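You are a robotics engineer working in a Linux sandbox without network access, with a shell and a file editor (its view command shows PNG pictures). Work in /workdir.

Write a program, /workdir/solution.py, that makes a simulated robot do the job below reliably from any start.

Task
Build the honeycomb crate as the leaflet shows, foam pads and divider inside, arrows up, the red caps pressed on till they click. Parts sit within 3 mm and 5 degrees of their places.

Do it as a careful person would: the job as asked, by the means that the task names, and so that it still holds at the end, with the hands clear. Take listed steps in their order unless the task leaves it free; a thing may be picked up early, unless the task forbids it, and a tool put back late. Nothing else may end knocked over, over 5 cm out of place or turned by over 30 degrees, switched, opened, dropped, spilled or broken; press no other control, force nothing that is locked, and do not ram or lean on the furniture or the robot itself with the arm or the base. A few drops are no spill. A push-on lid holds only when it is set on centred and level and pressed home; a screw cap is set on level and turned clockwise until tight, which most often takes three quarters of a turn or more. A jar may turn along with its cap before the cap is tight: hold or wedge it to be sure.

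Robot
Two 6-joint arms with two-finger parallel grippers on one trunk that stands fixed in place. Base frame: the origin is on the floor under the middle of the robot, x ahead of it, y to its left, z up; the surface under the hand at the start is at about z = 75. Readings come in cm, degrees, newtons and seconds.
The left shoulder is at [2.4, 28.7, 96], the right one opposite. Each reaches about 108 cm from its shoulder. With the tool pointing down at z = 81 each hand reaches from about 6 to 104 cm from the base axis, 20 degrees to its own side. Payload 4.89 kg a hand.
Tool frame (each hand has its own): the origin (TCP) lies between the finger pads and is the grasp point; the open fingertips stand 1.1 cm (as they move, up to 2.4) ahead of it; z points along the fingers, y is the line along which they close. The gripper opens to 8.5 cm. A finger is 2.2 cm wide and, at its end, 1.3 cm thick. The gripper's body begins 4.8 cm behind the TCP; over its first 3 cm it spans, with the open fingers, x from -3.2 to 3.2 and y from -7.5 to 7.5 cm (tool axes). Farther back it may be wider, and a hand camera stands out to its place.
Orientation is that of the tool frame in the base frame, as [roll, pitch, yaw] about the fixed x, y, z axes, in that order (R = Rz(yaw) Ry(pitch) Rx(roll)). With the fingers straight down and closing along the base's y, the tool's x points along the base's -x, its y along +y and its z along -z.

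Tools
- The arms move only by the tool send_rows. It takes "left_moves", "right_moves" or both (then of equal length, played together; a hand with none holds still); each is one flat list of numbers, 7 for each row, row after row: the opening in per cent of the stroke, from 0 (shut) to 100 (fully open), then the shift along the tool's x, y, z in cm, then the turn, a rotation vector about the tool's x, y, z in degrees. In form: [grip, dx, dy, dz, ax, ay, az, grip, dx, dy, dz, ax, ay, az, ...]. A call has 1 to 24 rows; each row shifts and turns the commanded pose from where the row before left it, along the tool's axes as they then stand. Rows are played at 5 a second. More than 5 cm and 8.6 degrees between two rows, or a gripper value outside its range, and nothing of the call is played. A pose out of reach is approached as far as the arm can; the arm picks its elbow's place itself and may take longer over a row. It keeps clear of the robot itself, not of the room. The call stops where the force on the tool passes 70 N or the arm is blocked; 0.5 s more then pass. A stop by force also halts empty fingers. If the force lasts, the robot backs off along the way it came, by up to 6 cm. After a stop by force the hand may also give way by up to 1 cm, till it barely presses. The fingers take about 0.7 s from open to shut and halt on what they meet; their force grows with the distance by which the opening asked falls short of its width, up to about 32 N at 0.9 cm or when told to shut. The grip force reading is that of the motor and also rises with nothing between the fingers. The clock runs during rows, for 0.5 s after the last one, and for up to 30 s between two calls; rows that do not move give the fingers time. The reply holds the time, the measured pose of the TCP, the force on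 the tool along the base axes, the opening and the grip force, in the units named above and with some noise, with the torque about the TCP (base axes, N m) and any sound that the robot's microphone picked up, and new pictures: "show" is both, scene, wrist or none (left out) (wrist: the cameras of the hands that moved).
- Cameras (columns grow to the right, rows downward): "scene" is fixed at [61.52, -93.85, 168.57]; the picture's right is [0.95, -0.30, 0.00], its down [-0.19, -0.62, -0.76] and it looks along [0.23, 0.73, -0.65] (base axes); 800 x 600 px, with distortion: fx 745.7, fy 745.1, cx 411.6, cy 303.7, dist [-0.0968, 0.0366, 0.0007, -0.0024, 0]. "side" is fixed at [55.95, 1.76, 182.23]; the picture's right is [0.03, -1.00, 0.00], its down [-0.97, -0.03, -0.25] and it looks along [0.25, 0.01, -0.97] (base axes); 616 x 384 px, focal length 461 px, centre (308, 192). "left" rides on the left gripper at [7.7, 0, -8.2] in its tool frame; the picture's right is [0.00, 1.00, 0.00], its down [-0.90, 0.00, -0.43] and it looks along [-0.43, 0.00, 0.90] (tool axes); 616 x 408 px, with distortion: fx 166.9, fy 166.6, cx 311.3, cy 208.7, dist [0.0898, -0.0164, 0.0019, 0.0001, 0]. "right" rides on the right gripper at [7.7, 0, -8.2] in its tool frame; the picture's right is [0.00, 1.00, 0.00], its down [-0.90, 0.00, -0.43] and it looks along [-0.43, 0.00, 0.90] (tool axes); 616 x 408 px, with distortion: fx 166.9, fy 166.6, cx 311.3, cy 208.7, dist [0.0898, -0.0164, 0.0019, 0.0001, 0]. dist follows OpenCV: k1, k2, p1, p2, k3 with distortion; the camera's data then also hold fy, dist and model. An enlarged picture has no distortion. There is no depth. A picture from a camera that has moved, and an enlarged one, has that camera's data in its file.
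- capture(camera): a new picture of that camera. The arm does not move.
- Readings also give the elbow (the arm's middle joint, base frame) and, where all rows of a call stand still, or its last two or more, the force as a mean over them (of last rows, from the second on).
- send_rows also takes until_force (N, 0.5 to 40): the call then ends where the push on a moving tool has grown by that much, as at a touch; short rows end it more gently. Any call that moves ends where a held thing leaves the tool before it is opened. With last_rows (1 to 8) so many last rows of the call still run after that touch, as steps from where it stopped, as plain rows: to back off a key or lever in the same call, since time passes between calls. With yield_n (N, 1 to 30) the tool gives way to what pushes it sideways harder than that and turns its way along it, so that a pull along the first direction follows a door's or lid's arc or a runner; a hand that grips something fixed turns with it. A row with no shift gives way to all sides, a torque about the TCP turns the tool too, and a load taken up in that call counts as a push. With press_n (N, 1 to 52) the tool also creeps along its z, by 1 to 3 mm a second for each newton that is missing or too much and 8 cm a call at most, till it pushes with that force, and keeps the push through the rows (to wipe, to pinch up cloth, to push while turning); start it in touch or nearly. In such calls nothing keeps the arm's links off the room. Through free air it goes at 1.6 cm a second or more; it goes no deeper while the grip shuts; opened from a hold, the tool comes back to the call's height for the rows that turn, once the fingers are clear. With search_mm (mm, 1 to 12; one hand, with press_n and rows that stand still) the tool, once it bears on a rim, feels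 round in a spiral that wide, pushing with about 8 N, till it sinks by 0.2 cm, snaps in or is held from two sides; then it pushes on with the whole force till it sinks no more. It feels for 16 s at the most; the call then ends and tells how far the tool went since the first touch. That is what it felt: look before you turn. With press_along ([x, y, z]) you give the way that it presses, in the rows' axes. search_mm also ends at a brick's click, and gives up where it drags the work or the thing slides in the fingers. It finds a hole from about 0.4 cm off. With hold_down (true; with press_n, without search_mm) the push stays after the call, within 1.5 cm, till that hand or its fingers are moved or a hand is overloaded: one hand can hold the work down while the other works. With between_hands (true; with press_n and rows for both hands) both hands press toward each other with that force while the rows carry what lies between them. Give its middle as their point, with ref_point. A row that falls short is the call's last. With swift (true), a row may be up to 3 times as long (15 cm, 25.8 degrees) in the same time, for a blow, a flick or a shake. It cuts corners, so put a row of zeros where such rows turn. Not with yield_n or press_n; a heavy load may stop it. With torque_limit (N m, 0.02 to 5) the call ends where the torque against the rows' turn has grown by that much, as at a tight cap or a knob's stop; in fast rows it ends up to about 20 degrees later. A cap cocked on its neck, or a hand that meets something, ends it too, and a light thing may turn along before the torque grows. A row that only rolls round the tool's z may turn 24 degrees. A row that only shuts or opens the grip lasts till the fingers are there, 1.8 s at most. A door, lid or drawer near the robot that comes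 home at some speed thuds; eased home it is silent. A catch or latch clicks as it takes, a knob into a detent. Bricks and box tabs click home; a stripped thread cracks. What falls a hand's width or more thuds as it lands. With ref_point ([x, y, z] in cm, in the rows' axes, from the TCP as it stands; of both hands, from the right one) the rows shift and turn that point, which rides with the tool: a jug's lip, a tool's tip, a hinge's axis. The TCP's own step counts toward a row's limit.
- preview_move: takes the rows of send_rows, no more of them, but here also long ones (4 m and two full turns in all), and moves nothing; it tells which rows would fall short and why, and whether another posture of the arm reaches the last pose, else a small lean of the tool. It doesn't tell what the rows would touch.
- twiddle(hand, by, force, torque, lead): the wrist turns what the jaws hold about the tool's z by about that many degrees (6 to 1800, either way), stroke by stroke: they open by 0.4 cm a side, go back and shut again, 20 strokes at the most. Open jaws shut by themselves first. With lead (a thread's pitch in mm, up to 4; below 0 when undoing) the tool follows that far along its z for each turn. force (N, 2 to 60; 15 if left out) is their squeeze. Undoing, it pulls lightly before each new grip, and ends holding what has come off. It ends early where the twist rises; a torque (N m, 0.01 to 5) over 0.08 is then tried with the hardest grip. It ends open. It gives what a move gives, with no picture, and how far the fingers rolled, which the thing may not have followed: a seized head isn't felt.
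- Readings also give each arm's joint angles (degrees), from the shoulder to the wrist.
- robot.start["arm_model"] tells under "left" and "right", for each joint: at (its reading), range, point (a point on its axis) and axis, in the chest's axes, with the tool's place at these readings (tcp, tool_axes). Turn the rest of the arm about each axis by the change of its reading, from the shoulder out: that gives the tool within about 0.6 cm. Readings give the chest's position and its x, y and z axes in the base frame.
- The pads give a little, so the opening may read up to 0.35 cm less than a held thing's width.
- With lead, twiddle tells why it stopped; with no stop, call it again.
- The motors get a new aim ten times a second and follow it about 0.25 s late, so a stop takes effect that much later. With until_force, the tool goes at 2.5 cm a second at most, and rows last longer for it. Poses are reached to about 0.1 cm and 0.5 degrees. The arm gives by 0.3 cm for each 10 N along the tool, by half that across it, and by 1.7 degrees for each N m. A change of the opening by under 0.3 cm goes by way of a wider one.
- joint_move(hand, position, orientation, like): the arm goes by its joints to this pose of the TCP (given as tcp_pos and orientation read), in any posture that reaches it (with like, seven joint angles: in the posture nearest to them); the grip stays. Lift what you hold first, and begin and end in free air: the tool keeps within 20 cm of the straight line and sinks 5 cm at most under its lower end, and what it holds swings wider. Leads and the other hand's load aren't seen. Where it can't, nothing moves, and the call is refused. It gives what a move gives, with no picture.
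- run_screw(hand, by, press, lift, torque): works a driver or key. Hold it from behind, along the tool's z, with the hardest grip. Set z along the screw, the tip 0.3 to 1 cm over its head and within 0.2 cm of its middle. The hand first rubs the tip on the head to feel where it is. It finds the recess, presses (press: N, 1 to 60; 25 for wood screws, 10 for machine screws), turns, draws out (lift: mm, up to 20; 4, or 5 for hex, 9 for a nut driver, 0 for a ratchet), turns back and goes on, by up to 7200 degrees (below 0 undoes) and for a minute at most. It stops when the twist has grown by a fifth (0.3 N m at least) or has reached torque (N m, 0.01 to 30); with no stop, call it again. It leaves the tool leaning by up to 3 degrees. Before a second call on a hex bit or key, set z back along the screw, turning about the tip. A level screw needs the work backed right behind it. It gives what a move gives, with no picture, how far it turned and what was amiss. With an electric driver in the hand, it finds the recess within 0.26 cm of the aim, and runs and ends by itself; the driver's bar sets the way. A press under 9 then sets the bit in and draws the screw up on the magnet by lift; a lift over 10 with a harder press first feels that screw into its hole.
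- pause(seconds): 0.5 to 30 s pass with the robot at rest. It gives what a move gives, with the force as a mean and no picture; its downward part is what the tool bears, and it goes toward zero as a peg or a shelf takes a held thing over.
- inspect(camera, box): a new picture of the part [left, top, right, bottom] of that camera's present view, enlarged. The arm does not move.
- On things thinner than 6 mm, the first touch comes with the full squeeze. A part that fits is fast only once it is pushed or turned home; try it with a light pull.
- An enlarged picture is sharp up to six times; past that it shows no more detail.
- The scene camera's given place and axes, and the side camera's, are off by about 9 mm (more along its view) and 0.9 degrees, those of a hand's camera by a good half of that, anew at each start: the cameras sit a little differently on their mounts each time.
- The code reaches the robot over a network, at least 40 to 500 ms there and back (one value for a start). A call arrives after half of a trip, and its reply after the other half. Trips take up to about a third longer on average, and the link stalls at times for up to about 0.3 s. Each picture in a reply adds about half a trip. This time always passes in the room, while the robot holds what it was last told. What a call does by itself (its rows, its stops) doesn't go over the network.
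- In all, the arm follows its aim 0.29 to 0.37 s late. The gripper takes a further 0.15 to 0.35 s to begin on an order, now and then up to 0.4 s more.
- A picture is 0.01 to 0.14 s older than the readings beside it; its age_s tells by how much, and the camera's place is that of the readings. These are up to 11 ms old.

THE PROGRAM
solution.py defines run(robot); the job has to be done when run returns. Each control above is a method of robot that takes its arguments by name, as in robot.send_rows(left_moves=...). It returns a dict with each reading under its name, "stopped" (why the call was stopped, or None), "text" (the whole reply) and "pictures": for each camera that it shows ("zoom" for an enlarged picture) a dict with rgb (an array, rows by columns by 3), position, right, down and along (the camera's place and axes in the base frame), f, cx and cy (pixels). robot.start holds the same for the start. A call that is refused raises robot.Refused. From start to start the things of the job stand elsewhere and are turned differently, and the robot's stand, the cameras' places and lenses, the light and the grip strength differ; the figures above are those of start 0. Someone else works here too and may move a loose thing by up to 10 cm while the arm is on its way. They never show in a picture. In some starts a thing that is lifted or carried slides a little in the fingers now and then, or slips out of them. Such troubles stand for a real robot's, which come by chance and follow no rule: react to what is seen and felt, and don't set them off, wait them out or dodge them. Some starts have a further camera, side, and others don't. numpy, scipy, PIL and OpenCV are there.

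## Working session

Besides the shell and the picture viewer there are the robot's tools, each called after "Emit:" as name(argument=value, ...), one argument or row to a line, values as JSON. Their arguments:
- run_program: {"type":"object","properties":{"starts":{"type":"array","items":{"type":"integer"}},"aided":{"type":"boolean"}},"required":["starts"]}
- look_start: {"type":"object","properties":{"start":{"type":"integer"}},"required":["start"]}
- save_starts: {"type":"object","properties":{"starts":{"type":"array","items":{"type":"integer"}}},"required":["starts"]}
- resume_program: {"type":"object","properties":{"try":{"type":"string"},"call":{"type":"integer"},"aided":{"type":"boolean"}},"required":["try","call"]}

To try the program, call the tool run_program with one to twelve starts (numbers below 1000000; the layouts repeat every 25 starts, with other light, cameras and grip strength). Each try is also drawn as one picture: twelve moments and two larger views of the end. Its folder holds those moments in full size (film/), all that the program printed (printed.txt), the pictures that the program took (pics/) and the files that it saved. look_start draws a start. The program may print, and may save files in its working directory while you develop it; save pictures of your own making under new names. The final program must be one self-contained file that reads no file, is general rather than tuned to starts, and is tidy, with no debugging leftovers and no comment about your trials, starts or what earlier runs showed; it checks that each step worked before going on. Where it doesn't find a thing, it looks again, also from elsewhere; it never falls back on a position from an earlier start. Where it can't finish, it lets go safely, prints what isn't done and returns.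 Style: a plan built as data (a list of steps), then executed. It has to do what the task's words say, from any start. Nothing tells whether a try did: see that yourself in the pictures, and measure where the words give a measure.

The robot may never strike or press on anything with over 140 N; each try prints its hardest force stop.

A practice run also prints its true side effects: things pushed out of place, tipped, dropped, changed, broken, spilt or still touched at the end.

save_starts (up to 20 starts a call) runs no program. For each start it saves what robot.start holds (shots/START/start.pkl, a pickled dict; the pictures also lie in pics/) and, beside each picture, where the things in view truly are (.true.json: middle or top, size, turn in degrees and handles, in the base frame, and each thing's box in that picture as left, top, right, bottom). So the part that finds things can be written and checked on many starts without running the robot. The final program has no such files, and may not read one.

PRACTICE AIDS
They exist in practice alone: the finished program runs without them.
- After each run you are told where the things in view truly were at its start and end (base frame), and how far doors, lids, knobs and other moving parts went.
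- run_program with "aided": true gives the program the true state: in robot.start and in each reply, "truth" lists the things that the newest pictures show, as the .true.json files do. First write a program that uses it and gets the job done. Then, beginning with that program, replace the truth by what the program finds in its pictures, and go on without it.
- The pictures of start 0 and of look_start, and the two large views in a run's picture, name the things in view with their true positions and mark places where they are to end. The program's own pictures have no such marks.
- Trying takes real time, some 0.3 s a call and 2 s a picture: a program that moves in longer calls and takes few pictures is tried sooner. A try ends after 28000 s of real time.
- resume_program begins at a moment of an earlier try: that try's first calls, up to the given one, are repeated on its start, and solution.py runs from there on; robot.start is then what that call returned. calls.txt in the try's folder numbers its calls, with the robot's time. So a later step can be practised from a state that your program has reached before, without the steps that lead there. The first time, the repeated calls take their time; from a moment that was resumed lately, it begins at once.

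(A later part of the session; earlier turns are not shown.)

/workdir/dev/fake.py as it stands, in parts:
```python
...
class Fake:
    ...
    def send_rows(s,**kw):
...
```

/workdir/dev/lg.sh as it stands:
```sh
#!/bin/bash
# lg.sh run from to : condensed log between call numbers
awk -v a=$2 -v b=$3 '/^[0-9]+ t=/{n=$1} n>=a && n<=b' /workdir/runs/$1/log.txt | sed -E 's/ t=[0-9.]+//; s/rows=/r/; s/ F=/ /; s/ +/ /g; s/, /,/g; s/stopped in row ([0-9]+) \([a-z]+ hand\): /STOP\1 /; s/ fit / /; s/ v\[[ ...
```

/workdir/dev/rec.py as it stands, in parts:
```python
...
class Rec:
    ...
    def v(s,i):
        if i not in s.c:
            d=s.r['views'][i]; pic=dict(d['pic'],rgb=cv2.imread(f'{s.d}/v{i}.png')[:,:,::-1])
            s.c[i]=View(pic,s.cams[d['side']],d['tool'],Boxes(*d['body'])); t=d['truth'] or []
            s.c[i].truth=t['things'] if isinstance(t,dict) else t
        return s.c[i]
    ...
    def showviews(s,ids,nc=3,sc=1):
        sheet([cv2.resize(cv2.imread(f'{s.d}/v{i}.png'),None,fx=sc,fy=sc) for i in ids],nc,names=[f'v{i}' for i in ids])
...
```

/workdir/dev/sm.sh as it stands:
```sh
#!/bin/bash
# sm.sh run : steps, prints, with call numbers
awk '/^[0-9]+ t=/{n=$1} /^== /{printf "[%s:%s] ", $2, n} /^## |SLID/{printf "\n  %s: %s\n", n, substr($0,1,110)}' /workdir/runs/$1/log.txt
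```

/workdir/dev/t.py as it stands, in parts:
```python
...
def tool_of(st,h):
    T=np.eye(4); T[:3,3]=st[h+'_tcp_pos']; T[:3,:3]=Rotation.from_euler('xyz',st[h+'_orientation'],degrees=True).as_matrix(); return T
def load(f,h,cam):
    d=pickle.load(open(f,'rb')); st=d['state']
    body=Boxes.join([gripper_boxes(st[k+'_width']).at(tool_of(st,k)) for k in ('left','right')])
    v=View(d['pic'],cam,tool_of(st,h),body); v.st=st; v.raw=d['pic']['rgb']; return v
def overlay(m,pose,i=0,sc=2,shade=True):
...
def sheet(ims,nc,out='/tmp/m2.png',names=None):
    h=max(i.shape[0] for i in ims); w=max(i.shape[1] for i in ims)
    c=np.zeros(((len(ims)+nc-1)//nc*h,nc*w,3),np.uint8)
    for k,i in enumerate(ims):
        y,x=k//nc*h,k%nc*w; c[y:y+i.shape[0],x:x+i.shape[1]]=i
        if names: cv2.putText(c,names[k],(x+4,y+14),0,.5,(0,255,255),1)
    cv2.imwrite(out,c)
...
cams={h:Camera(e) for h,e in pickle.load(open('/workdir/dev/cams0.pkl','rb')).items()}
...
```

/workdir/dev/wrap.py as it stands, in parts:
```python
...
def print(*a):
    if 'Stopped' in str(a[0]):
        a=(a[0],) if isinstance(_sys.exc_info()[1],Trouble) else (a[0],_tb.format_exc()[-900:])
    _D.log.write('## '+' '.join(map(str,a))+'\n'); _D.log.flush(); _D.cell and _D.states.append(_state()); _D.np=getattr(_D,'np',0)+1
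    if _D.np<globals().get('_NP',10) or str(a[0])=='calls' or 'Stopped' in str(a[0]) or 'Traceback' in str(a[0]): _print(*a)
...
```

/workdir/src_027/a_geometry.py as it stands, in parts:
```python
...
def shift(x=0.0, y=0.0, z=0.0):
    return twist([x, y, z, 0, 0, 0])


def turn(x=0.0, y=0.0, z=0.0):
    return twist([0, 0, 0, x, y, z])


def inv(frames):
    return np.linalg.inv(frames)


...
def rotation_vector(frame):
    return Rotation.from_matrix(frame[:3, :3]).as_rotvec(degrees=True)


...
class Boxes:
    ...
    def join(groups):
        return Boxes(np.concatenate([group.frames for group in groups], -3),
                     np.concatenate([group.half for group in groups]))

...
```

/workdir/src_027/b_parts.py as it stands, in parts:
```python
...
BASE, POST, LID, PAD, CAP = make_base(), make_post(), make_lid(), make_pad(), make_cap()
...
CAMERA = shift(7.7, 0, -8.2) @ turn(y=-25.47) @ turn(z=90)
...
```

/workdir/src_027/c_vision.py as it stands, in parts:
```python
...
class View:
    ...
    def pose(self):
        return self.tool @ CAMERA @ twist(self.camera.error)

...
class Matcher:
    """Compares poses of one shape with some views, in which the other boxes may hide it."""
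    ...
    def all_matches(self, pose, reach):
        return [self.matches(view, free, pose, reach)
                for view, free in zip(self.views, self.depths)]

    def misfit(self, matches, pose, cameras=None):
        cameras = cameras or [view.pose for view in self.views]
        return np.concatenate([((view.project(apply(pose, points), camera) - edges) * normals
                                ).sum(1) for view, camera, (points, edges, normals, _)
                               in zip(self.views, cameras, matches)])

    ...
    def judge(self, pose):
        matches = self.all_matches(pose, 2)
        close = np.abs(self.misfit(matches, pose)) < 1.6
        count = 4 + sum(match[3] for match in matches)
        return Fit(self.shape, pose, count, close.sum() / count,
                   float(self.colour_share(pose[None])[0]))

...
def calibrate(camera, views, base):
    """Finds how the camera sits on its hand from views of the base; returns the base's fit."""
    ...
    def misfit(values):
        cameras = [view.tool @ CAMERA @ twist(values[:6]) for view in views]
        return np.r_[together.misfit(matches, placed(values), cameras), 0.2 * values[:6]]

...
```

```bash
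cd /workdir; dev/lg.sh 028_start59 0 40 150 | grep -v '^[0-9]* [LR] r'; cat dev/t.py; cat > /tmp/q1.py <<'E'
exec(open('/workdir/dev/rec.py').read())
R=Rec('028_start59'); print(R.r['cams']); R.showviews(range(14),4,0.5)
E
python3 /tmp/q1.py
```

```text
== 0 find the base
 fit0 discover base [74.8 4.2 80.87 0. 0. 89.72] e=0.96 c=0.94 
 fit1 discover base [74.8 4.2 80.87 0. 0. 89.72] e=0.95 c=0.94 
 fit2 base [74.85 4.21 80.89 0. 0. 89.85] e=0.98 c=0.94 
 fit3 base [75.25 4.47 80.77 0. 0. 89.75] e=0.90 c=0.94 
 fit4 base [75.4 4.09 81. 0. 0. 89.76] e=0.97 c=0.94 
 fit5 base [75.06 4.17 80.91 0. 0. 89.87] e=0.93 c=0.94 
 fit6 base [75.06 3.92 80.91 0. 0. 89.86] e=0.95 c=0.94 
 fit7 base [74.91 3.85 80.95 0. 0. 89.79] e=0.87 c=0.94 
 fit8 base [75.07 4.36 80.54 0. 0. 89.76] e=0.93 c=0.88 
 fit9 base [74.4 4.64 80.87 0. 0. 89.76] e=0.97 c=0.94 
 fit10 base [74.49 3.44 80.96 0. 0. 89.86] e=0.93 c=0.94 
 fit11 base [74.69 3.43 81.09 0. 0. 89.72] e=0.96 c=0.94 
 fit12 base [74.88 4.61 81.22 0. 0. 89.62] e=0.95 c=0.92 
 fit13 base [75.69 4.47 81.19 0. 0. 89.64] e=0.96 c=0.94 
 fit14 base [74.15 3.68 80.9 0. 0. 89.65] e=0.94 c=0.82 
## Stopped: the two cameras do not agree on where the base is
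## calls 32 pictures 14 cpu 5 clock 74.4 wall 53 threads 2
import sys,glob,pickle,time
src=''.join(open(f).read() for f in sorted(glob.glob('/workdir/src/[a-z]_*.py')))
exec(compile(src,'sol','exec'),globals())
np.set_printoptions(precision=3,suppress=True,linewidth=170)
def tool_of(st,h):
    T=np.eye(4); T[:3,3]=st[h+'_tcp_pos']; T[:3,:3]=Rotation.from_euler('xyz',st[h+'_orientation'],degrees=True).as_matrix(); return T
def load(f,h,cam):
    d=pickle.load(open(f,'rb')); st=d['state']
    body=Boxes.join([gripper_boxes(st[k+'_width']).at(tool_of(st,k)) for k in ('left','right')])
    v=View(d['pic'],cam,tool_of(st,h),body); v.st=st; v.raw=d['pic']['rgb']; return v
def overlay(m,pose,i=0,sc=2,shade=True):
    v=m.views[i]; im=(np.clip(v.rgb,0,1)**.8*255).astype(np.uint8)[:,:,::-1].copy()
    im=cv2.resize(im,None,fx=sc,fy=sc,interpolation=cv2.INTER_CUBIC)
    shape=m.shape; local=(inv(v.pose)@pose)[None].astype(np.float32)
    seen=m.sight(v,m.depths[i],local,shape.points)[2][0]&m.contours(local,...)[0]
    seen[seen]=~shape.hides(inv(local[0])[:3,3],shape.points[seen])
    pts,edges,normals,n=m.matches(v,m.depths[i],pose,2)
    ok={tuple(p) for p,e,nn in zip(pts,edges,normals) if abs((v.project(apply(pose,[p]))[0]-e)@nn)<1.6}
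    for p,q in zip(shape.points[seen],v.project(apply(pose,shape.points[seen]))):
        cv2.circle(im,tuple(int(x) for x in ((q+.5)*sc-.5)*16),int(16*max(1,sc*.6)),(0,255,0) if tuple(p) in ok else (255,0,255),-1,cv2.LINE_AA,4)
    if shade:
        d=cv2.resize(m.depths[i],None,fx=sc,fy=sc,interpolation=cv2.INTER_NEAREST)[:im.shape[0],:im.shape[1]]
        cs,_=cv2.findContours((d<1000).astype(np.uint8),cv2.RETR_LIST,cv2.CHAIN_APPROX_SIMPLE); cv2.drawContours(im,cs,-1,(255,255,0),1)
    return im
def sheet(ims,nc,out='/tmp/m2.png',names=None):
    h=max(i.shape[0] for i in ims); w=max(i.shape[1] for i in ims)
    c=np.zeros(((len(ims)+nc-1)//nc*h,nc*w,3),np.uint8)
    for k,i in enumerate(ims):
        y,x=k//nc*h,k%nc*w; c[y:y+i.shape[0],x:x+i.shape[1]]=i
        if names: cv2.putText(c,names[k],(x+4,y+14),0,.5,(0,255,255),1)
    cv2.imwrite(out,c)
def show(T): return np.r_[T[:3,3],Rotation.from_matrix(T[:3,:3]).as_euler('xyz',degrees=True)]
def geofit(make,x0,sets,reaches=(8,5,3,2,2),prior=1.):
    """make(x)->list of convex bodies with stable vertex order; sets=[(views,pose)]"""
    x=np.array(x0,float)
    for reach in reaches:
        sh=make(x); V0=np.concatenate([h.points for h in sh.hulls]); data=[]
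        # express each sample as a blend of its edge's two vertices
        E=[]; off=0
        for h in sh.hulls:
            for a,b,*_ in Shape.edges_of(h):
                ia=off+np.argmin(np.linalg.norm(h.points-a,axis=1)); ib=off+np.argmin(np.linalg.norm(h.points-b,axis=1)); E.append((ia,ib))
            off+=len(h.points)
        E=np.array(E); A,B=V0[E[:,0]],V0[E[:,1]]
        for views,pose in sets:
            m=Matcher(sh,views)
            for v,(p,e,n,c) in zip(views,m.all_matches(pose,reach)):
                t=(((p[:,None]-A)*(B-A)).sum(2)/((B-A)**2).sum(1)).clip(0,1)
                k=np.linalg.norm(A+t[...,None]*(B-A)-p[:,None],axis=2).argmin(1)
                data.append((v,pose,E[k],t[np.arange(len(p)),k][:,None],e,n))
        def res(y):
            V=np.concatenate([h.points for h in make(y).hulls])
            return np.concatenate([((v.project(apply(pose,V[k[:,0]]*(1-t)+V[k[:,1]]*t))-e)*n).sum(1) for v,pose,k,t,e,n in data]+[(y-x0)*prior])
        r=least_squares(res,x,loss='cauchy',f_scale=reach/3,diff_step=1e-4,max_nfev=10); x=r.x
        print(x,len(r.fun),np.median(np.abs(r.fun)).round(2))
    return x
cams={h:Camera(e) for h,e in pickle.load(open('/workdir/dev/cams0.pkl','rb')).items()}
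def L(n,run='007'):
    f=f'runs/{run}_start0/{n}.pkl'
    d=pickle.load(open(f,'rb')); pos=np.array(d['pic']['position'])
    h=min(('left','right'),key=lambda h:np.linalg.norm(np.array(d['state'][h+'_tcp_pos'])-pos))
    return load(f,h,cams[h])
def wire(v,boxes,im=None,sc=1,col=(0,255,255)):
    if im is None:
        im=(np.clip(v.rgb,0,1)**.5*255).astype(np.uint8)[:,:,::-1].copy(); im=cv2.resize(im,None,fx=sc,fy=sc,interpolation=cv2.INTER_CUBIC)
    for c in boxes.corners():
        loc=apply(inv(v.pose),c); q=(v.project(c)+.5)*sc-.5
        for i in range(8):
            for b in (1,2,4):
                if not i&b and min(loc[i,2],loc[i|b,2])>.5: cv2.line(im,tuple(int(x) for x in q[i]),tuple(int(x) for x in q[i|b]),col,1,cv2.LINE_AA)
    return im
{'left': (array([-0.076, -0.34 ,  0.645, -0.304, -0.1  , -0.243]), array([0.96 , 0.967, 1.082], dtype=float32)), 'right': (array([-0.465, -0.132,  1.287,  0.256, -0.099, -0.385]), array([1.018, 0.965, 1.018], dtype=float32))}
```

View /tmp/m2.png

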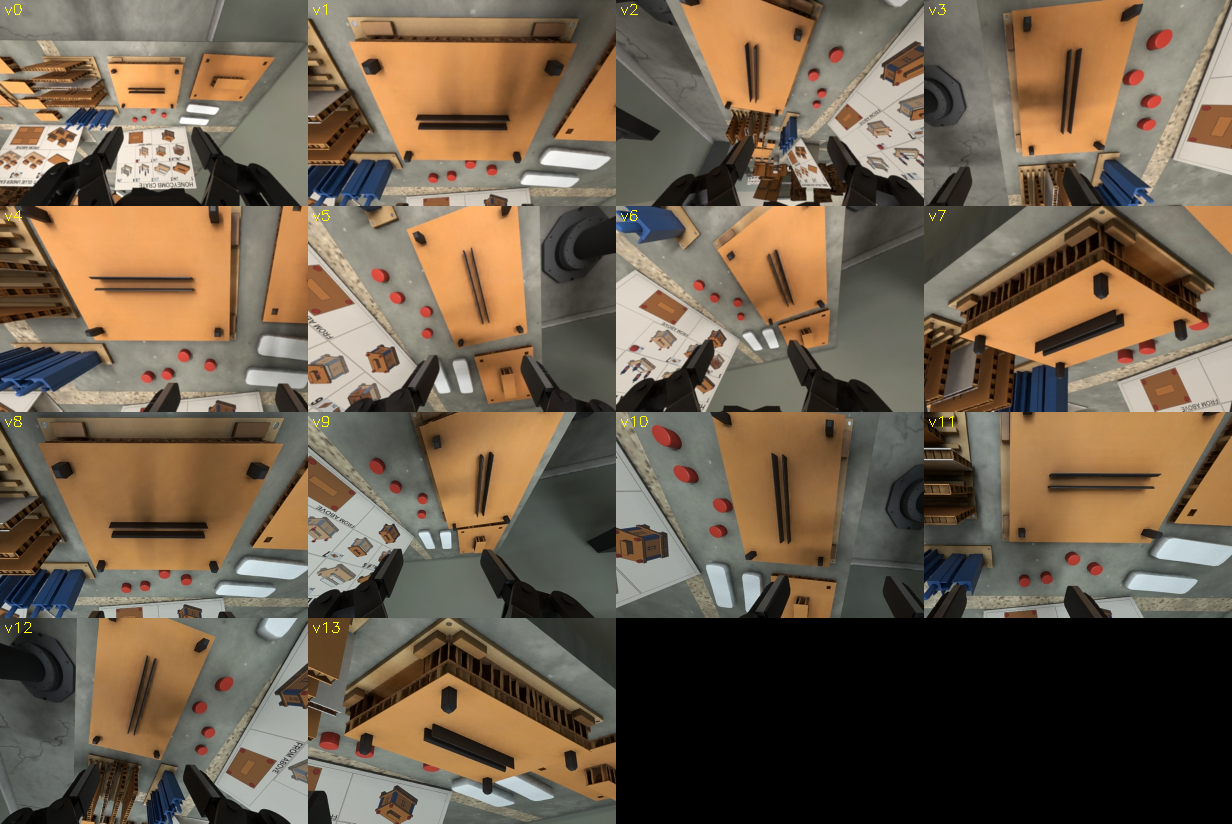

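```bash
cd /workdir; cat > /tmp/q2.py <<'E'
exec(open('/workdir/dev/rec.py').read())
from multiprocessing import Pool
def one(run):
    R=Rec(run); vs=R.r['views']; end=R.r['states'][1]['call'] if len(R.r['states'])>2 else 32
    out=[]; b=R.r['fits'][0]['result']; b=b@turn(z=180*(b[1,0]<0))
    for side in ('left','right'):
        ids=[i for i,d in enumerate(vs) if d['side']==side and 0<i and d['call']<=end]
        R.cams[side].error=np.zeros(6)
        f=calibrate(R.cams[side],[R.v(i) for i in ids],b); b=f.pose; out.append((len(ids),f.pose[:3,3],f.edges,R.cams[side].error[2]))
    return f"{run} n={out[0][0]},{out[1][0]} L {out[0][1]} R {out[1][1]} d={out[0][1]-out[1][1]} e={out[0][2]:.2f},{out[1][2]:.2f} ez={out[0][3]:.2f},{out[1][3]:.2f}"
np.set_printoptions(precision=2)
runs=[d.split('/')[-1] for d in sorted(glob.glob('runs/02[78]_start*'))]
with Pool(8) as p: print('\n'.join(p.map(one,runs)))
E
nproc; python3 /tmp/q2.py
```

```text
2
027_start30 n=7,6 L [75.22  4.01 80.29] R [75.22  4.01 80.21] d=[-0.   -0.    0.08] e=0.97,0.94 ez=0.69,-0.57
027_start35 n=7,6 L [75.21  4.01 80.3 ] R [75.2   4.02 80.28] d=[ 0.01 -0.02  0.02] e=0.98,0.97 ez=0.28,-0.09
027_start38 n=7,6 L [75.21  4.01 80.21] R [75.23  4.   80.25] d=[-0.02  0.01 -0.04] e=0.97,0.96 ez=-0.02,-0.08
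027_start40 n=7,6 L [75.23  3.98 80.22] R [75.21  3.98 80.28] d=[ 0.02 -0.   -0.07] e=0.97,0.95 ez=0.17,-0.45
027_start43 n=7,6 L [75.21  4.   80.21] R [75.2   4.01 80.31] d=[ 0.01 -0.01 -0.09] e=0.95,0.97 ez=0.92,-0.66
027_start44 n=7,6 L [75.2   3.99 80.39] R [75.23  3.98 80.31] d=[-0.03  0.01  0.08] e=0.97,0.97 ez=-0.64,1.07
027_start45 n=7,6 L [75.2   3.99 80.24] R [75.23  4.02 80.2 ] d=[-0.03 -0.02  0.04] e=0.94,0.96 ez=-0.08,1.18
027_start46 n=7,6 L [75.2   3.99 80.31] R [75.19  4.   80.26] d=[ 0.01 -0.01  0.05] e=0.98,0.97 ez=-0.07,-0.76
027_start47 n=7,6 L [75.2   3.98 80.28] R [75.23  4.   80.35] d=[-0.03 -0.02 -0.07] e=0.97,0.94 ez=1.25,-0.57
027_start48 n=7,6 L [75.2   4.01 80.34] R [75.2   4.   80.27] d=[0.   0.01 0.07] e=0.97,0.94 ez=-0.16,-1.02
028_start49 n=7,6 L [75.2   4.   80.27] R [75.22  4.   80.27] d=[-0.02 -0.01  0.  ] e=0.98,0.96 ez=0.60,-0.33
028_start50 n=7,6 L [75.21  4.02 80.31] R [75.21  4.   80.28] d=[-0.    0.02  0.03] e=0.98,0.95 ez=-0.84,-0.07
028_start51 n=7,6 L [75.21  4.01 80.3 ] R [75.22  4.   80.32] d=[-0.01  0.01 -0.03] e=0.96,0.93 ez=-0.06,-1.03
028_start52 n=7,6 L [75.21  4.01 80.27] R [75.19  3.98 80.34] d=[ 0.02  0.03 -0.07] e=0.98,0.93 ez=0.01,1.51
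028_start53 n=7,6 L [75.2   4.01 80.37] R [75.2   3.99 80.28] d=[-0.    0.02  0.08] e=0.97,0.97 ez=0.32,-1.17
028_start54 n=7,6 L [75.21  3.99 80.25] R [75.2   4.02 80.33] d=[ 0.01 -0.02 -0.08] e=0.98,0.96 ez=-0.21,1.11
028_start55 n=7,6 L [75.22  3.98 80.22] R [75.21  4.   80.32] d=[ 0.01 -0.01 -0.09] e=0.97,0.97 ez=-0.12,0.09
028_start56 n=7,6 L [75.23  3.99 80.2 ] R [75.22  4.   80.3 ] d=[ 0.01 -0.01 -0.09] e=0.95,0.95 ez=0.40,-0.48
028_start57 n=7,6 L [75.2  4.  80.3] R [75.21  4.01 80.24] d=[-0.01 -0.01  0.06] e=0.98,0.97 ez=0.19,0.24
028_start58 n=7,6 L [75.21  3.98 80.33] R [75.23  4.   80.39] d=[-0.02 -0.01 -0.06] e=0.97,0.96 ez=0.35,0.41
028_start59 n=7,6 L [75.23  4.02 80.25] R [75.22  4.05 79.92] d=[ 0.01 -0.03  0.33] e=0.95,0.94 ez=0.65,1.29
028_start60 n=7,6 L [75.21  3.99 80.33] R [75.2   4.   80.33] d=[ 0.01 -0.   -0.01] e=0.97,0.98 ez=-0.37,0.03
```

```bash
cd /workdir; cat > /tmp/q3.py <<'E'
exec(open('/workdir/dev/rec.py').read())
R=Rec('028_start59'); b=shift(75.23,4.02,80.25)@turn(z=90); cam=R.cams['right']; cam.error=np.zeros(6); vs=[R.v(i) for i in range(8,14)]
for k in range(3):
    f=calibrate(cam,vs,b); print(f.pose[:3,3],cam.error,f.edges,[round(Matcher(BASE,[v]).judge(f.pose).edges,2) for v in vs]); b=f.pose
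m=Matcher(BASE,vs); sheet([overlay(m,f.pose,i,1) for i in (1,5)],2)
for drop in range(6):
    cam.error=np.zeros(6); f=calibrate(cam,[v for i,v in enumerate(vs) if i!=drop],shift(75.23,4.02,80.25)@turn(z=90)); print(drop,f.pose[:3,3],cam.error)
print([ (v.focal,v.centre) for v in vs])
E
python3 /tmp/q3.py
```

```text
[75.22   4.052 79.918] [-0.465 -0.134  1.289  0.256 -0.1   -0.383] 0.9386954389406572 [np.float64(0.98), np.float64(0.9), np.float64(0.83), np.float64(0.95), np.float64(0.97), np.float64(0.94)]
[75.22   4.052 79.918] [-0.466 -0.134  1.289  0.256 -0.099 -0.382] 0.9396763119176067 [np.float64(0.98), np.float64(0.91), np.float64(0.83), np.float64(0.95), np.float64(0.97), np.float64(0.94)]
[75.22   4.052 79.919] [-0.466 -0.134  1.288  0.256 -0.099 -0.383] 0.9396763119176067 [np.float64(0.98), np.float64(0.91), np.float64(0.82), np.float64(0.95), np.float64(0.97), np.float64(0.94)]
0 [75.238  3.98  80.282] [-0.467 -0.014  0.945  0.051 -0.168 -0.386]
1 [75.222  4.028 79.936] [-0.48  -0.122  1.287  0.257 -0.098 -0.389]
2 [75.209  4.08  79.876] [-0.46  -0.184  1.313  0.24  -0.083 -0.34 ]
3 [75.233  4.025 80.262] [-0.501  0.141  1.07   0.238 -0.097 -0.358]
4 [75.17   4.106 79.935] [-0.401 -0.177  1.238  0.185 -0.1   -0.42 ]
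5 [75.227  3.999 80.047] [-0.514 -0.074  1.173  0.061  0.085 -0.674]
[(282.8, (308.5, 338.1)), (199.3, (258.3, 231.5)), (239.9, (429.9, 276.5)), (252.3, (170.7, 293.1)), (214.0, (273.3, 246.9)), (789.9, (318.4, 180.7))]
```

View /tmp/m2.png

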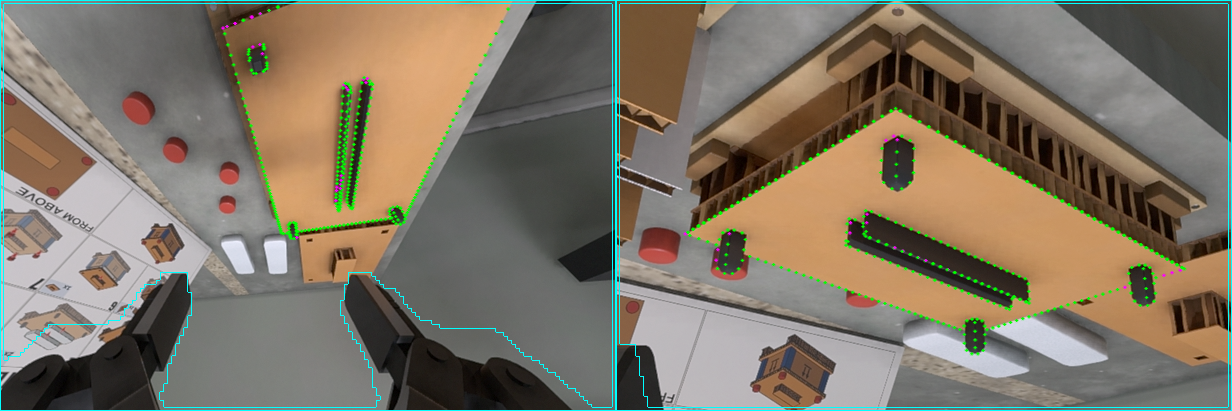

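```bash
cd /workdir; cat > /tmp/q3.py <<'E'
exec(open('/workdir/dev/rec.py').read())
def cam(d):
    p=d['pic']; T=np.eye(4); T[:3,3]=p['position']; T[:3,:3]=np.c_[p['right'],p['down'],p['along']]; return T
R=Rec('028_start59'); print({k:v for k,v in R.r['views'][8]['pic'].items()})
for i,d in enumerate(R.r['views']):
    X=inv(d['tool']@CAMERA)@cam(d); print(i,d['side'],X[:3,3],rotation_vector(X))
for run in ('027_start30','027_start47','028_start60'):
    R=Rec(run); E=np.array([np.r_[(X:=inv(d['tool']@CAMERA)@cam(d))[:3,3],rotation_vector(X)] for d in R.r['views']]); E-=np.median(E,0)
    print(run,np.percentile(np.linalg.norm(E[:,:3],axis=1),[50,90,99,100]),np.percentile(np.linalg.norm(E[:,3:],axis=1),[50,90,99,100]))
E
python3 /tmp/q3.py; dev/lg.sh 028_start59 16 32 150 | grep '^[0-9]'
```

```text
{'position': array([ 63.17,   4.12, 100.81]), 'right': array([ 0.003,  1.   , -0.002]), 'down': array([ 0.634, -0.001,  0.773]), 'along': array([ 0.773, -0.004, -0.634]), 'f': 282.8, 'cx': 308.5, 'cy': 338.1, 'age_s': 0.043}
0 left [ 0.124 -0.096  0.117] [-0.175 -0.075  0.067]
1 left [ 0.086 -0.126  0.134] [-0.003 -0.051  0.124]
2 left [ 0.002 -0.136  0.031] [ 0.089 -0.011  0.039]
3 left [ 0.027 -0.086  0.092] [ 0.053 -0.188  0.037]
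4 left [ 0.104 -0.083  0.116] [-0.043  0.003  0.284]
5 left [0.044 0.071 0.122] [-0.045 -0.006  0.225]
6 left [ 0.061 -0.018  0.161] [-0.134 -0.107  0.05 ]
7 left [ 0.078 -0.142  0.037] [-0.068 -0.13   0.126]
8 right [ 0.062 -0.05   0.084] [-0.479 -0.128 -0.013]
9 right [-0.015 -0.007  0.086] [-0.15  -0.105  0.161]
10 right [-0.051  0.097  0.068] [-0.156  0.025  0.149]
11 right [ 0.032 -0.014  0.051] [-0.03   0.028  0.002]
12 right [ 0.05  -0.067  0.079] [ 0.1  -0.07  0.02]
13 right [-0.003 -0.     0.103] [-0.079 -0.086  0.044]
027_start30 [0.115 0.171 0.189 0.207] [0.066 0.099 0.12  0.125]
027_start47 [0.081 0.143 0.166 0.173] [0.111 0.17  0.222 0.237]
028_start60 [0.132 0.186 0.228 0.253] [0.071 0.1   0.208 0.227]
17 L r18 [50.4,28.5,99.38] [179.7,35.1,135.0] w=8.52 [-0.3 0.3 -0.5] 
19 L r11 [51.97,32.06,107.87] [179.9,0.2,-179.8] w=8.52 [0.3 0.7 0.1] 
20 R r17 [73.56,4.04,96.67] [-180.0,24.7,179.9] w=8.52 [ 0.4 -0.2 -0.2] 
22 R r13 [83.2,-0.84,96.8] [-179.8,28.1,-104.7] w=8.52 [ 0.1 -0.4 0.2] 
24 R r9 [65.76,8.52,95.87] [-179.8,0.0,-84.8] w=8.52 [-0.8 0.4 -0.6] 
26 R r16 [84.05,-7.88,94.52] [-179.8,3.1,180.0] w=8.52 [-0.1 0.8 0.9] 
28 R r13 [76.59,-1.29,95.95] [179.9,0.3,104.8] w=8.52 [ 0.2 0.9 -0.2] 
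30 R r20 [50.82,-20.22,98.66] [-179.9,35.1,-135.2] w=8.52 [-0.7 0. -0.2] 
32 R r11 [51.9,-32.09,108.03] [179.9,0.3,-180.0] w=8.52 [-0.4 0.2 0.8] 
```

```bash
cd /workdir; cat > /tmp/q2.py <<'E'
exec(open('/workdir/dev/rec.py').read())
from multiprocessing import Pool
def cam(d):
    p=d['pic']; T=np.eye(4); T[:3,3]=p['position']; T[:3,:3]=Rotation.from_matrix(np.c_[p['right'],p['down'],p['along']]).as_matrix(); return T
def one(run):
    R=Rec(run); vs=R.r['views']; end=R.r['states'][1]['call'] if len(R.r['states'])>2 else 32
    s=run
    for mode in (0,1):
      b=R.r['fits'][0]['result']; b=b@turn(z=180*(b[1,0]<0))
      for side in ('left','right'):
        ids=[i for i,d in enumerate(vs) if d['side']==side and 0<i and d['call']<=end]
        R.cams[side].error=np.zeros(6); V=[R.v(i) for i in ids]
        if mode:
            for v,i in zip(V,ids): v.tool=cam(vs[i])@inv(CAMERA)
        f=calibrate(R.cams[side],V,b); b=f.pose; m=Matcher(BASE,V); r=m.misfit(m.all_matches(b,3),b)
        s+=f" {side[0]}{mode} z={b[2,3]:.2f} r={np.median(np.abs(r)):.2f}"
    return s
runs=[d.split('/')[-1] for d in sorted(glob.glob('runs/028_start5[3-9]'))]
with Pool(2) as p: print('\n'.join(p.map(one,runs)))
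E
python3 /tmp/q2.py; python3 - <<'E'
import pickle
st=pickle.load(open('/workdir/shots/0/start.pkl','rb')); print(st.keys()); print({k:v for k,v in st['pictures']['left'].items() if k!='rgb'})
E
head -c 1500 runs/028_start59/calls.txt; ls runs/028_start59 runs/028_start59/pics | head -30
```

```text
028_start53 l0 z=80.37 r=0.25 r0 z=80.28 r=0.25 l1 z=80.17 r=0.22 r1 z=80.35 r=0.26
028_start54 l0 z=80.25 r=0.25 r0 z=80.33 r=0.32 l1 z=80.21 r=0.22 r1 z=80.30 r=0.30
028_start55 l0 z=80.22 r=0.33 r0 z=80.32 r=0.33 l1 z=80.22 r=0.31 r1 z=80.28 r=0.24
028_start56 l0 z=80.20 r=0.35 r0 z=80.30 r=0.36 l1 z=80.21 r=0.32 r1 z=80.31 r=0.35
028_start57 l0 z=80.30 r=0.25 r0 z=80.24 r=0.26 l1 z=80.21 r=0.31 r1 z=80.28 r=0.29
028_start58 l0 z=80.33 r=0.35 r0 z=80.39 r=0.38 l1 z=80.16 r=0.24 r1 z=80.33 r=0.27
028_start59 l0 z=80.25 r=0.38 r0 z=79.92 r=0.38 l1 z=80.17 r=0.35 r1 z=80.33 r=0.29
dict_keys(['stopped', 'text', 'clock', 'left_tcp_pos', 'left_orientation', 'left_ft_force', 'left_moment', 'left_width', 'left_gripper_force', 'left_joint angles', 'left_elbow', 'right_tcp_pos', 'right_orientation', 'right_ft_force', 'right_moment', 'right_width', 'right_gripper_force', 'right_joint angles', 'right_elbow', 'chest position', 'chest axes', 'pictures', 'arm_model'])
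{'position': array([ 46.42,  15.05, 120.03]), 'right': array([ 2.e-04,  1.e+00, -4.e-04]), 'down': array([0.9029, 0.    , 0.43  ]), 'along': array([ 4.300e-01, -5.000e-04, -9.029e-01]), 'f': 166.9, 'cx': 311.3, 'cy': 208.7, 'fy': 166.6, 'dist': array([ 0.0898, -0.0164,  0.0019,  0.0001,  0.    ]), 'model': 'radial', 'age_s': 0.048}
1 2.1 s send_rows
2 4.2 s send_rows
3 7.6 s send_rows
4 8.1 s inspect
5 10.8 s send_rows
6 11.2 s inspect
7 15.1 s send_rows
8 15.4 s inspect
9 18.5 s send_rows
10 18.9 s inspect
11 23.3 s send_rows
12 23.7 s inspect
13 27.6 s send_rows
14 28.0 s inspect
15 30.5 s send_rows
16 30.9 s inspect
17 36.0 s send_rows
18 36.4 s inspect
19 41.6 s send_rows
20 46.1 s send_rows
21 46.6 s inspect
22 50.4 s send_rows
23 50.8 s inspect
24 53.8 s send_rows
25 54.2 s inspect
26 58.7 s send_rows
27 59.1 s inspect
28 63.0 s send_rows
29 63.5 s inspect
30 69.0 s send_rows
31 69.4 s inspect
32 74.4 s send_rows
runs/028_start59:
calls.txt
film
film.png
log.txt
pics
printed.txt
rec.pkl
solution.py
v0.png
v1.png
v10.png
v11.png
v12.png
v13.png
v2.png
v3.png
v4.png
v5.png
v6.png
v7.png
v8.png
v9.png

runs/028_start59/pics:
000_left.json
000_left.png
000_right.json
000_right.png
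000_scene.json
```

```bash
cd /workdir; cat > /tmp/q3.py <<'E'
exec(open('/workdir/dev/rec.py').read())
def cam(p):
    T=np.eye(4); T[:3,3]=p['position']; T[:3,:3]=Rotation.from_matrix(np.c_[p['right'],p['down'],p['along']]).as_matrix(); return T
for n in range(0,25,4):
    st=pickle.load(open(f'shots/{n}/start.pkl','rb'))
    print(n,[np.r_[(X:=inv(tool_of(st,h))@cam(st['pictures'][h]))[:3,3],rotation_vector(inv(CAMERA)@X)] for h in('left','right')])
for run in ('027_start30','027_start47','028_start60'):
  R=Rec(run)
  for side in ('left','right'):
    V=[d for d in R.r['views'] if d['side']==side]
    E=np.array([np.r_[(X:=inv(d['tool'])@cam(d['pic']))[:3,3],rotation_vector(inv(CAMERA)@X)] for d in V]); print(run,side,np.median(E,0),E.std(0))
# the watcher's pictures: the hand has long been still
R=Rec('027_start30'); V=R.r['views']
for d in [d for d in V if d['side']=='left' and 230<d['call']<330][:8]: print(d['call'],d['tool'][:3,3],(inv(d['tool'])@cam(d['pic']))[:3,3])
E
python3 /tmp/q3.py
```

```text
0 [array([ 7.59 , -0.01 , -8.08 ,  0.004, -0.027,  0.   ]), array([ 7.636, -0.049, -8.173,  0.058,  0.041, -0.013])]
4 [array([ 7.81 ,  0.07 , -8.02 ,  0.027,  0.097, -0.005]), array([ 7.66 ,  0.074, -8.18 , -0.021,  0.064, -0.005])]
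8 [array([ 7.65 ,  0.02 , -8.   ,  0.112,  0.026,  0.054]), array([ 7.68 , -0.04 , -8.16 ,  0.102,  0.023,  0.044])]
12 [array([ 7.72 ,  0.18 , -8.04 , -0.055, -0.041, -0.163]), array([ 7.64 ,  0.04 , -8.17 , -0.055, -0.029, -0.154])]
16 [array([ 7.76 , -0.11 , -8.06 , -0.021, -0.044, -0.031]), array([ 7.72 , -0.02 , -8.15 , -0.016, -0.057, -0.001])]
20 [array([ 7.98 , -0.06 , -7.88 , -0.15 , -0.125, -0.034]), array([ 7.68 , -0.04 , -8.13 , -0.126, -0.114, -0.031])]
24 [array([ 7.63 , -0.11 , -8.06 , -0.021,  0.016,  0.091]), array([ 7.72 , -0.01 , -8.16 , -0.021,  0.033,  0.08 ])]
027_start30 left [ 7.807 -0.025 -8.078 -0.031 -0.008  0.026] [0.08  0.086 0.038 0.04  0.035 0.036]
027_start30 right [ 7.685  0.019 -8.171 -0.058  0.015  0.002] [0.03  0.032 0.016 0.053 0.031 0.032]
027_start47 left [ 7.71   0.083 -8.067  0.021 -0.053 -0.011] [0.067 0.061 0.029 0.06  0.057 0.073]
027_start47 right [ 7.679 -0.021 -8.154  0.017 -0.007  0.057] [0.028 0.037 0.022 0.071 0.064 0.076]
028_start60 left [ 7.678  0.111 -8.041 -0.019  0.02   0.032] [0.096 0.084 0.033 0.048 0.052 0.041]
028_start60 right [ 7.667 -0.035 -8.164 -0.05  -0.005  0.016] [0.036 0.049 0.019 0.048 0.044 0.033]
232 [ 55.73  23.4  112.64] [ 7.82  -0.06  -8.141]
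244 [ 55.74  23.4  112.64] [ 7.826 -0.067 -8.145]
252 [ 55.73  23.4  112.64] [ 7.82  -0.06  -8.141]
264 [ 55.74  23.4  112.64] [ 7.826 -0.067 -8.145]
272 [ 55.74  23.4  112.64] [ 7.826 -0.067 -8.145]
284 [ 55.74  23.4  112.64] [ 7.826 -0.067 -8.145]
291 [ 55.74  23.4  112.64] [ 7.826 -0.067 -8.145]
295 [ 73.13   8.08 101.3 ] [ 7.618  0.104 -8.077]
```

```bash
cd /workdir; cp solution.py /tmp/sol_keep.py; cat > solution.py <<'E'
import numpy as np
def run(robot):
    r=robot.send_rows(right_moves=[100,0,3,0,0,0,7]*8)
    print(r['clock'],r['right_tcp_pos'],r['right_orientation'])
    for k in range(3):
        r=robot.inspect(camera='right',box=[100,100,400,300]); p=r['pictures']['zoom']
        print(list(r.keys()) if not k else '',r.get('clock'),r.get('right_tcp_pos'),r.get('right_orientation'),p['position'],p['right'],repr(r['text'][:200]) if not k else '')
    r=robot.send_rows(right_moves=[100,0,0,0,0,0,0]); print(r['clock'],r['right_tcp_pos'],r['right_orientation'])
    raise SystemError('probe only')
E
```

```text
(no output)
```

Emit:
run_program(
  starts=[59],
  aided=true,
)

```text
start 59: the program crashed; ended at 6 s after 5 calls; force stops 0; side effects: none; picture: runs/029_start59/film.png
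truly, at the start (base frame, cm): corner post middle [90.5, -16.0, 82.1], turned -90.0 degrees; corner post middle [90.5, -20.0, 82.1], turned 0.0 degrees; corner post middle [89.5, -25.0, 82.1], turned 90.0 degrees; corner post middle [89.5, -31.0, 82.1], turned 180.0 degrees; short wall middle [66.4, -24.5, 80.8], turned -90.0 degrees; short wall middle [69.7, -24.5, 80.8], turned -90.0 degrees; white divider middle [73.0, -24.5, 80.0], turned -90.0 degrees; long wall middle [76.3, -24.5, 80.8], turned -90.0 degrees; long wall middle [79.6, -24.5, 80.8], turned -90.0 degrees; foam pad middle [87.8, 31.2, 76.0], turned -98.0 degrees; foam pad middle [96.5, 29.1, 76.0], turned -96.0 degrees; crate lid middle [73.0, 36.2, 77.2], turned -92.0 degrees; corner cap middle [92.8, 12.0, 75.9], turned 15.0 degrees; corner cap middle [90.0, 6.0, 75.9], turned -1.0 degrees; corner cap middle [95.5, 0.8, 75.9], turned 18.0 degrees; corner cap middle [96.6, -4.6, 75.9], turned 11.0 degrees
truly, at the end (base frame, cm): corner post middle [90.5, -16.0, 82.1], turned -90.0 degrees; corner post middle [90.5, -20.0, 82.1], turned 0.0 degrees; corner post middle [89.5, -25.0, 82.1], turned 90.0 degrees; corner post middle [89.5, -31.0, 82.1], turned 180.0 degrees; short wall middle [66.4, -24.5, 80.8], turned -90.0 degrees; short wall middle [69.7, -24.5, 80.8], turned -90.0 degrees; white divider middle [73.0, -24.5, 80.0], turned -90.0 degrees; long wall middle [76.3, -24.5, 80.8], turned -90.0 degrees; long wall middle [79.6, -24.5, 80.8], turned -90.0 degrees; foam pad middle [87.8, 31.2, 76.0], turned -98.0 degrees; foam pad middle [96.5, 29.1, 76.0], turned -96.0 degrees; crate lid middle [73.0, 36.2, 77.2], turned -92.0 degrees; corner cap middle [92.8, 12.0, 75.9], turned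 15.0 degrees; corner cap middle [90.0, 6.0, 75.9], turned -1.0 degrees; corner cap middle [95.5, 0.8, 75.9], turned 18.0 degrees; corner cap middle [96.6, -4.6, 75.9], turned 11.0 degrees
2.6 [67.41, -7.9, 102.09] [180.0, 0.1, 124.1]
['stopped', 'text', '2.13 times; it has an f, cx and cy of its own', 'truth', 'pictures'] None None None [ 63.13  -1.55 110.26] [ 8.291e-01  5.592e-01 -1.000e-04] '2.13 times; it has an f, cx and cy of its own'
 None None None [ 63.13  -1.55 110.26] [ 0.8289  0.5594 -0.    ] 
 None None None [ 63.13  -1.55 110.26] [ 0.8289  0.5594 -0.    ] 
5.6 [67.42, -7.95, 102.09] [180.0, 0.1, 124.1]
Traceback (most recent call last):
  File "solution.py", line 9, in run
    raise SystemError('probe only')
SystemError: probe only
```

```bash
cd /workdir; cp /tmp/sol_keep.py solution.py; cat > /tmp/q3.py <<'E'
exec(open('/workdir/dev/rec.py').read())
for run in ('027_start30','027_start47','028_start60','028_start58','028_start53'):
  R=Rec(run)
  for side in ('left','right'):
    V=[d for d in R.r['views'] if d['side']==side]
    # camera = tcp + R m + c + S (p-p0)
    y=np.concatenate([d['pic']['position']-d['tool'][:3,3] for d in V])
    A=np.concatenate([np.c_[d['tool'][:3,:3],np.eye(3)] for d in V]); x=np.linalg.lstsq(A,y,rcond=None)[0]; r=(y-A@x).reshape(-1,3)
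    print(run,side,'mount',x[:3],'const',x[3:],'res',r.std(0),np.abs(r).max(0))
E
python3 /tmp/q3.py
```

```text
027_start30 left mount [ 7.688 -0.003 -8.155] const [-0.121  0.016 -0.106] res [0.019 0.016 0.025] [0.048 0.034 0.066]
027_start30 right mount [ 7.692 -0.005 -8.161] const [-0.022  0.035  0.012] res [0.015 0.015 0.017] [0.039 0.045 0.054]
027_start47 left mount [ 7.691  0.001 -8.148] const [ 0.057  0.091 -0.082] res [0.022 0.021 0.021] [0.083 0.058 0.06 ]
027_start47 right mount [ 7.692 -0.003 -8.152] const [0.041 0.002 0.009] res [0.018 0.018 0.021] [0.088 0.05  0.072]
028_start60 left mount [ 7.686 -0.    -8.142] const [ 0.103  0.105 -0.11 ] res [0.017 0.022 0.023] [0.047 0.066 0.086]
028_start60 right mount [ 7.69  -0.003 -8.155] const [ 0.056 -0.013  0.018] res [0.016 0.02  0.016] [0.044 0.056 0.047]
028_start58 left mount [ 7.689  0.001 -8.136] const [ 0.061 -0.144 -0.114] res [0.022 0.026 0.029] [0.087 0.114 0.088]
028_start58 right mount [ 7.687  0.005 -8.109] const [-0.038 -0.057  0.064] res [0.02  0.021 0.028] [0.059 0.056 0.093]
028_start53 left mount [ 7.692  0.004 -8.146] const [ 0.115 -0.02  -0.08 ] res [0.018 0.015 0.02 ] [0.048 0.042 0.068]
028_start53 right mount [ 7.626  0.008 -8.007] const [ 0.023 -0.04   0.031] res [0.013 0.014 0.017] [0.037 0.044 0.054]
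```

```bash
cd /workdir; cat > /tmp/q4.py <<'E'
exec(open('/workdir/dev/rec.py').read())
import re
ims=[];names=[]
for run,key,nth in (('028_start54','DROP divider',0),('028_start57','DROP divider',0),('028_start58','DROP short',0),('028_start50','DROP long',0),('028_start56','no hand',0),('028_start49','DROP post',0)):
    n=0;hits=[]
    for l in open(f'runs/{run}/log.txt'):
        m=re.match(r'(\d+) t=',l)
        if m: n=int(m[1])
        if key in l: hits.append(n)
    n=hits[nth]; R=Rec(run); ids=[i for i,d in enumerate(R.r['views']) if d['call']>n]
    ids=ids[:4][::2] if key!='no hand' else [i for i,d in enumerate(R.r['views']) if d['call']<=n][-4:][::2]
    for i in ids: ims.append(cv2.resize(cv2.imread(f'runs/{run}/v{i}.png'),None,fx=.62,fy=.62,interpolation=cv2.INTER_AREA)); names.append(f'{run[4:]} v{i} #{n}')
sheet(ims,4,names=names)
E
python3 /tmp/q4.py; dev/sm.sh 028_start56 | tail -32 | grep -v '^$' | cut -c1-120
```

```text
  495: ## no hand can get at the short wall; trying again
  495: ## no hand can get at the short wall; trying again
  495: ## no hand can get at the short wall; trying again
  495: ## no hand can get at the short wall; trying again
  495: ## no hand can get at the short wall; trying again
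  495: ## no hand can get at the short wall; trying again
  495: ## Stopped: no hand can get at the short wall
[15:495] [16:524] [17:532] 
  543: ##   #543 left [74.69, 24.23, 101.59] [ 0.3 -0.1 -0.3]  ['heard: thud']
  545: ## DROP lid row 7
  545: ## the lid slipped out of the fingers; trying again
  615: ## the lid cannot be set down where it is to go; trying again
  651: ## the lid is not where it was; trying again
  721: ## the lid cannot be set down where it is to go; trying again
  803: ## the lid cannot be set down where it is to go; trying again
  885: ## the lid cannot be set down where it is to go; trying again
[18:960] [19:983] [20:1004] [21:1026] [22:1046] 
  1056: ## calls 1056 pictures 301 cpu 192 clock 2226.4 wall 1506 threads 2
```

View /tmp/m2.png

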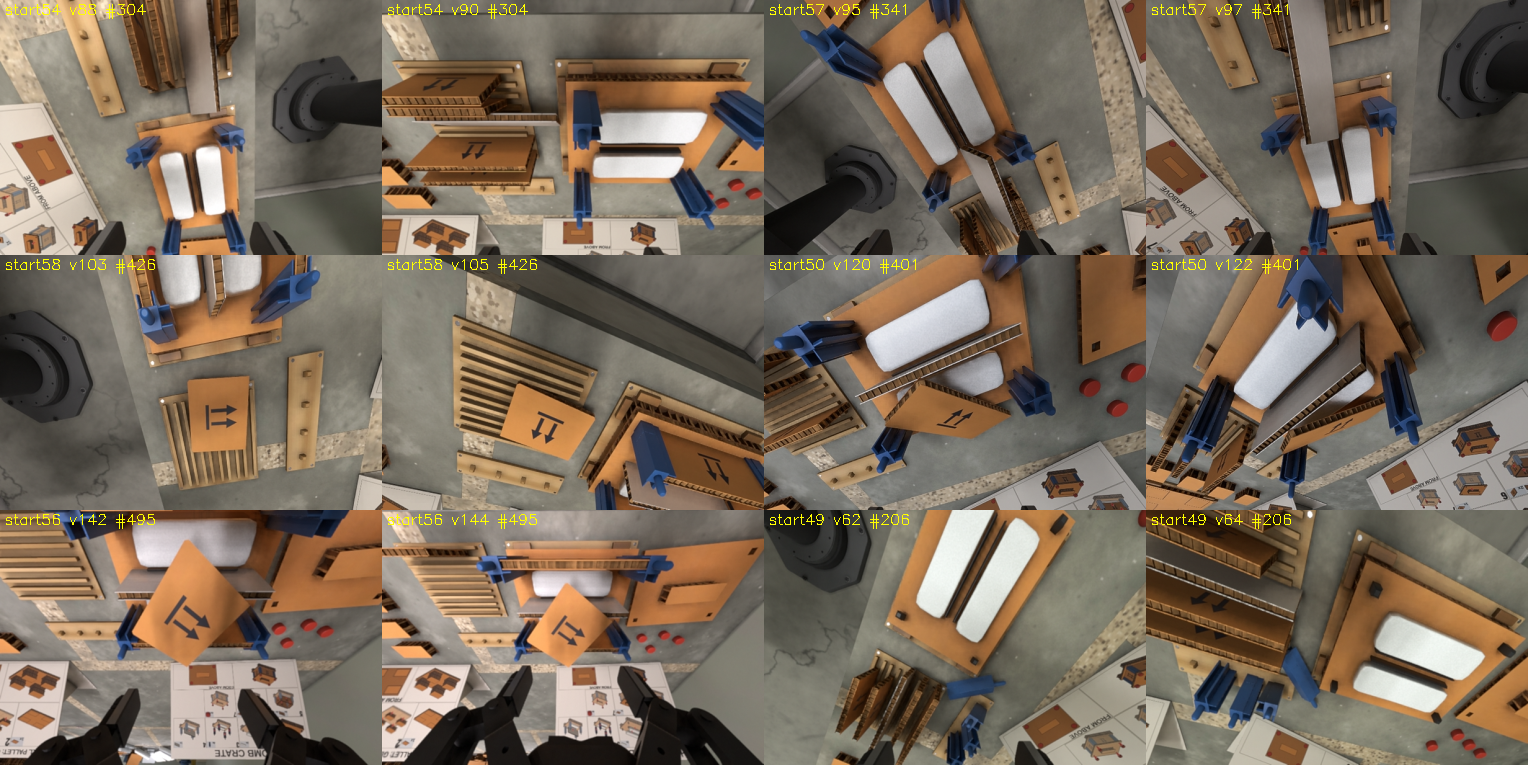

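```bash
cd /workdir; dev/lg.sh 028_start52 206 380 125 | grep -E '^##|hold| post ' | awk '/^##/{print; k=0; next} {last[k++]=$0; if($0 ~ /discover/ || k<3) print}' | head -44
```

```text
## #208 R [89.04,-10.05,99.92] [ 0.6 -1. -0.4] STOP16 the held thing L the tool; the comm ['heard: thud']
## the post slipped out of the fingers; trying again
 fit122 post [ 90.19 -9.24 91.72 8.06 -7.58 -36.98] e=0.22 c=0.17 err [-0.76 10.66 16. ] tilt 11.0/0
 fit123 post [ 84.35 12.01 80.6 13.19 11.59 -178.76] e=0.20 c=0.00 err [13.92 -1.12 0.07] tilt 17.5/0
 fit124 discover post [ 97.27 -19.27 75.93 -39.55 -89.83 -151.8 ] e=0.84 c=0.95 err [-0.01 -0.06 -0.01] tilt 89.9/90
 fit125 discover post [ 97.27 -19.27 75.92 -43.33 -89.85 -148.03] e=0.84 c=0.95 err [-0.01 -0.06 -0.02] tilt 89.9/90
 fit126 discover post [ 90.12 -24.62 75.81 0. 0. -149.7 ] e=0.59 c=0.76 err [ 0.42 -0.37 0.06] tilt 0.0/0
## the post is not where it was; trying again
 fit172 post [ 96.55 -22.09 75.86 106.62 -89.79 51.34] e=0.81 c=0.95 err [ 0.03 0.02 -0.1 ] tilt 90.1/90
 fit173 post [ 84.28 -4.19 81.09 -6.63 -11.02 89.29] e=0.26 c=0.00 err [14.39 0.97 0.72] tilt 12.8/0
## the post is not where it was; trying again
 fit193 post [ 95.28 -24.71 75.86 71.74 -89.49 75.66] e=0.85 c=0.97 err [ 0.03 0.01 -0.07] tilt 89.8/90
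 fit194 post [ 82.79 -6.15 80.39 10.79 -16.58 89.86] e=0.42 c=0.19 err [14.84 -1.63 0.02] tilt 19.7/0
## the post is not where it was; trying again
 fit214 post [ 97.06 -21.54 75.94 105.24 -89.81 46.71] e=0.83 c=0.95 err [ 0.01 -0.01 -0.01] tilt 90.0/90
 fit215 post [84.53 -5.83 81.36 -6.44 -5.27 88.34] e=0.41 c=0.00 err [14.67 -0.02 1.03] tilt 8.3/0
## no hand can get at the post; trying again
## no hand can get at the post; trying again
## no hand can get at the post; trying again
## no hand can get at the post; trying again
## Stopped: no hand can get at the post
## calls 380 pictures 120 cpu 82 clock 838.6 wall 630 threads 2
```

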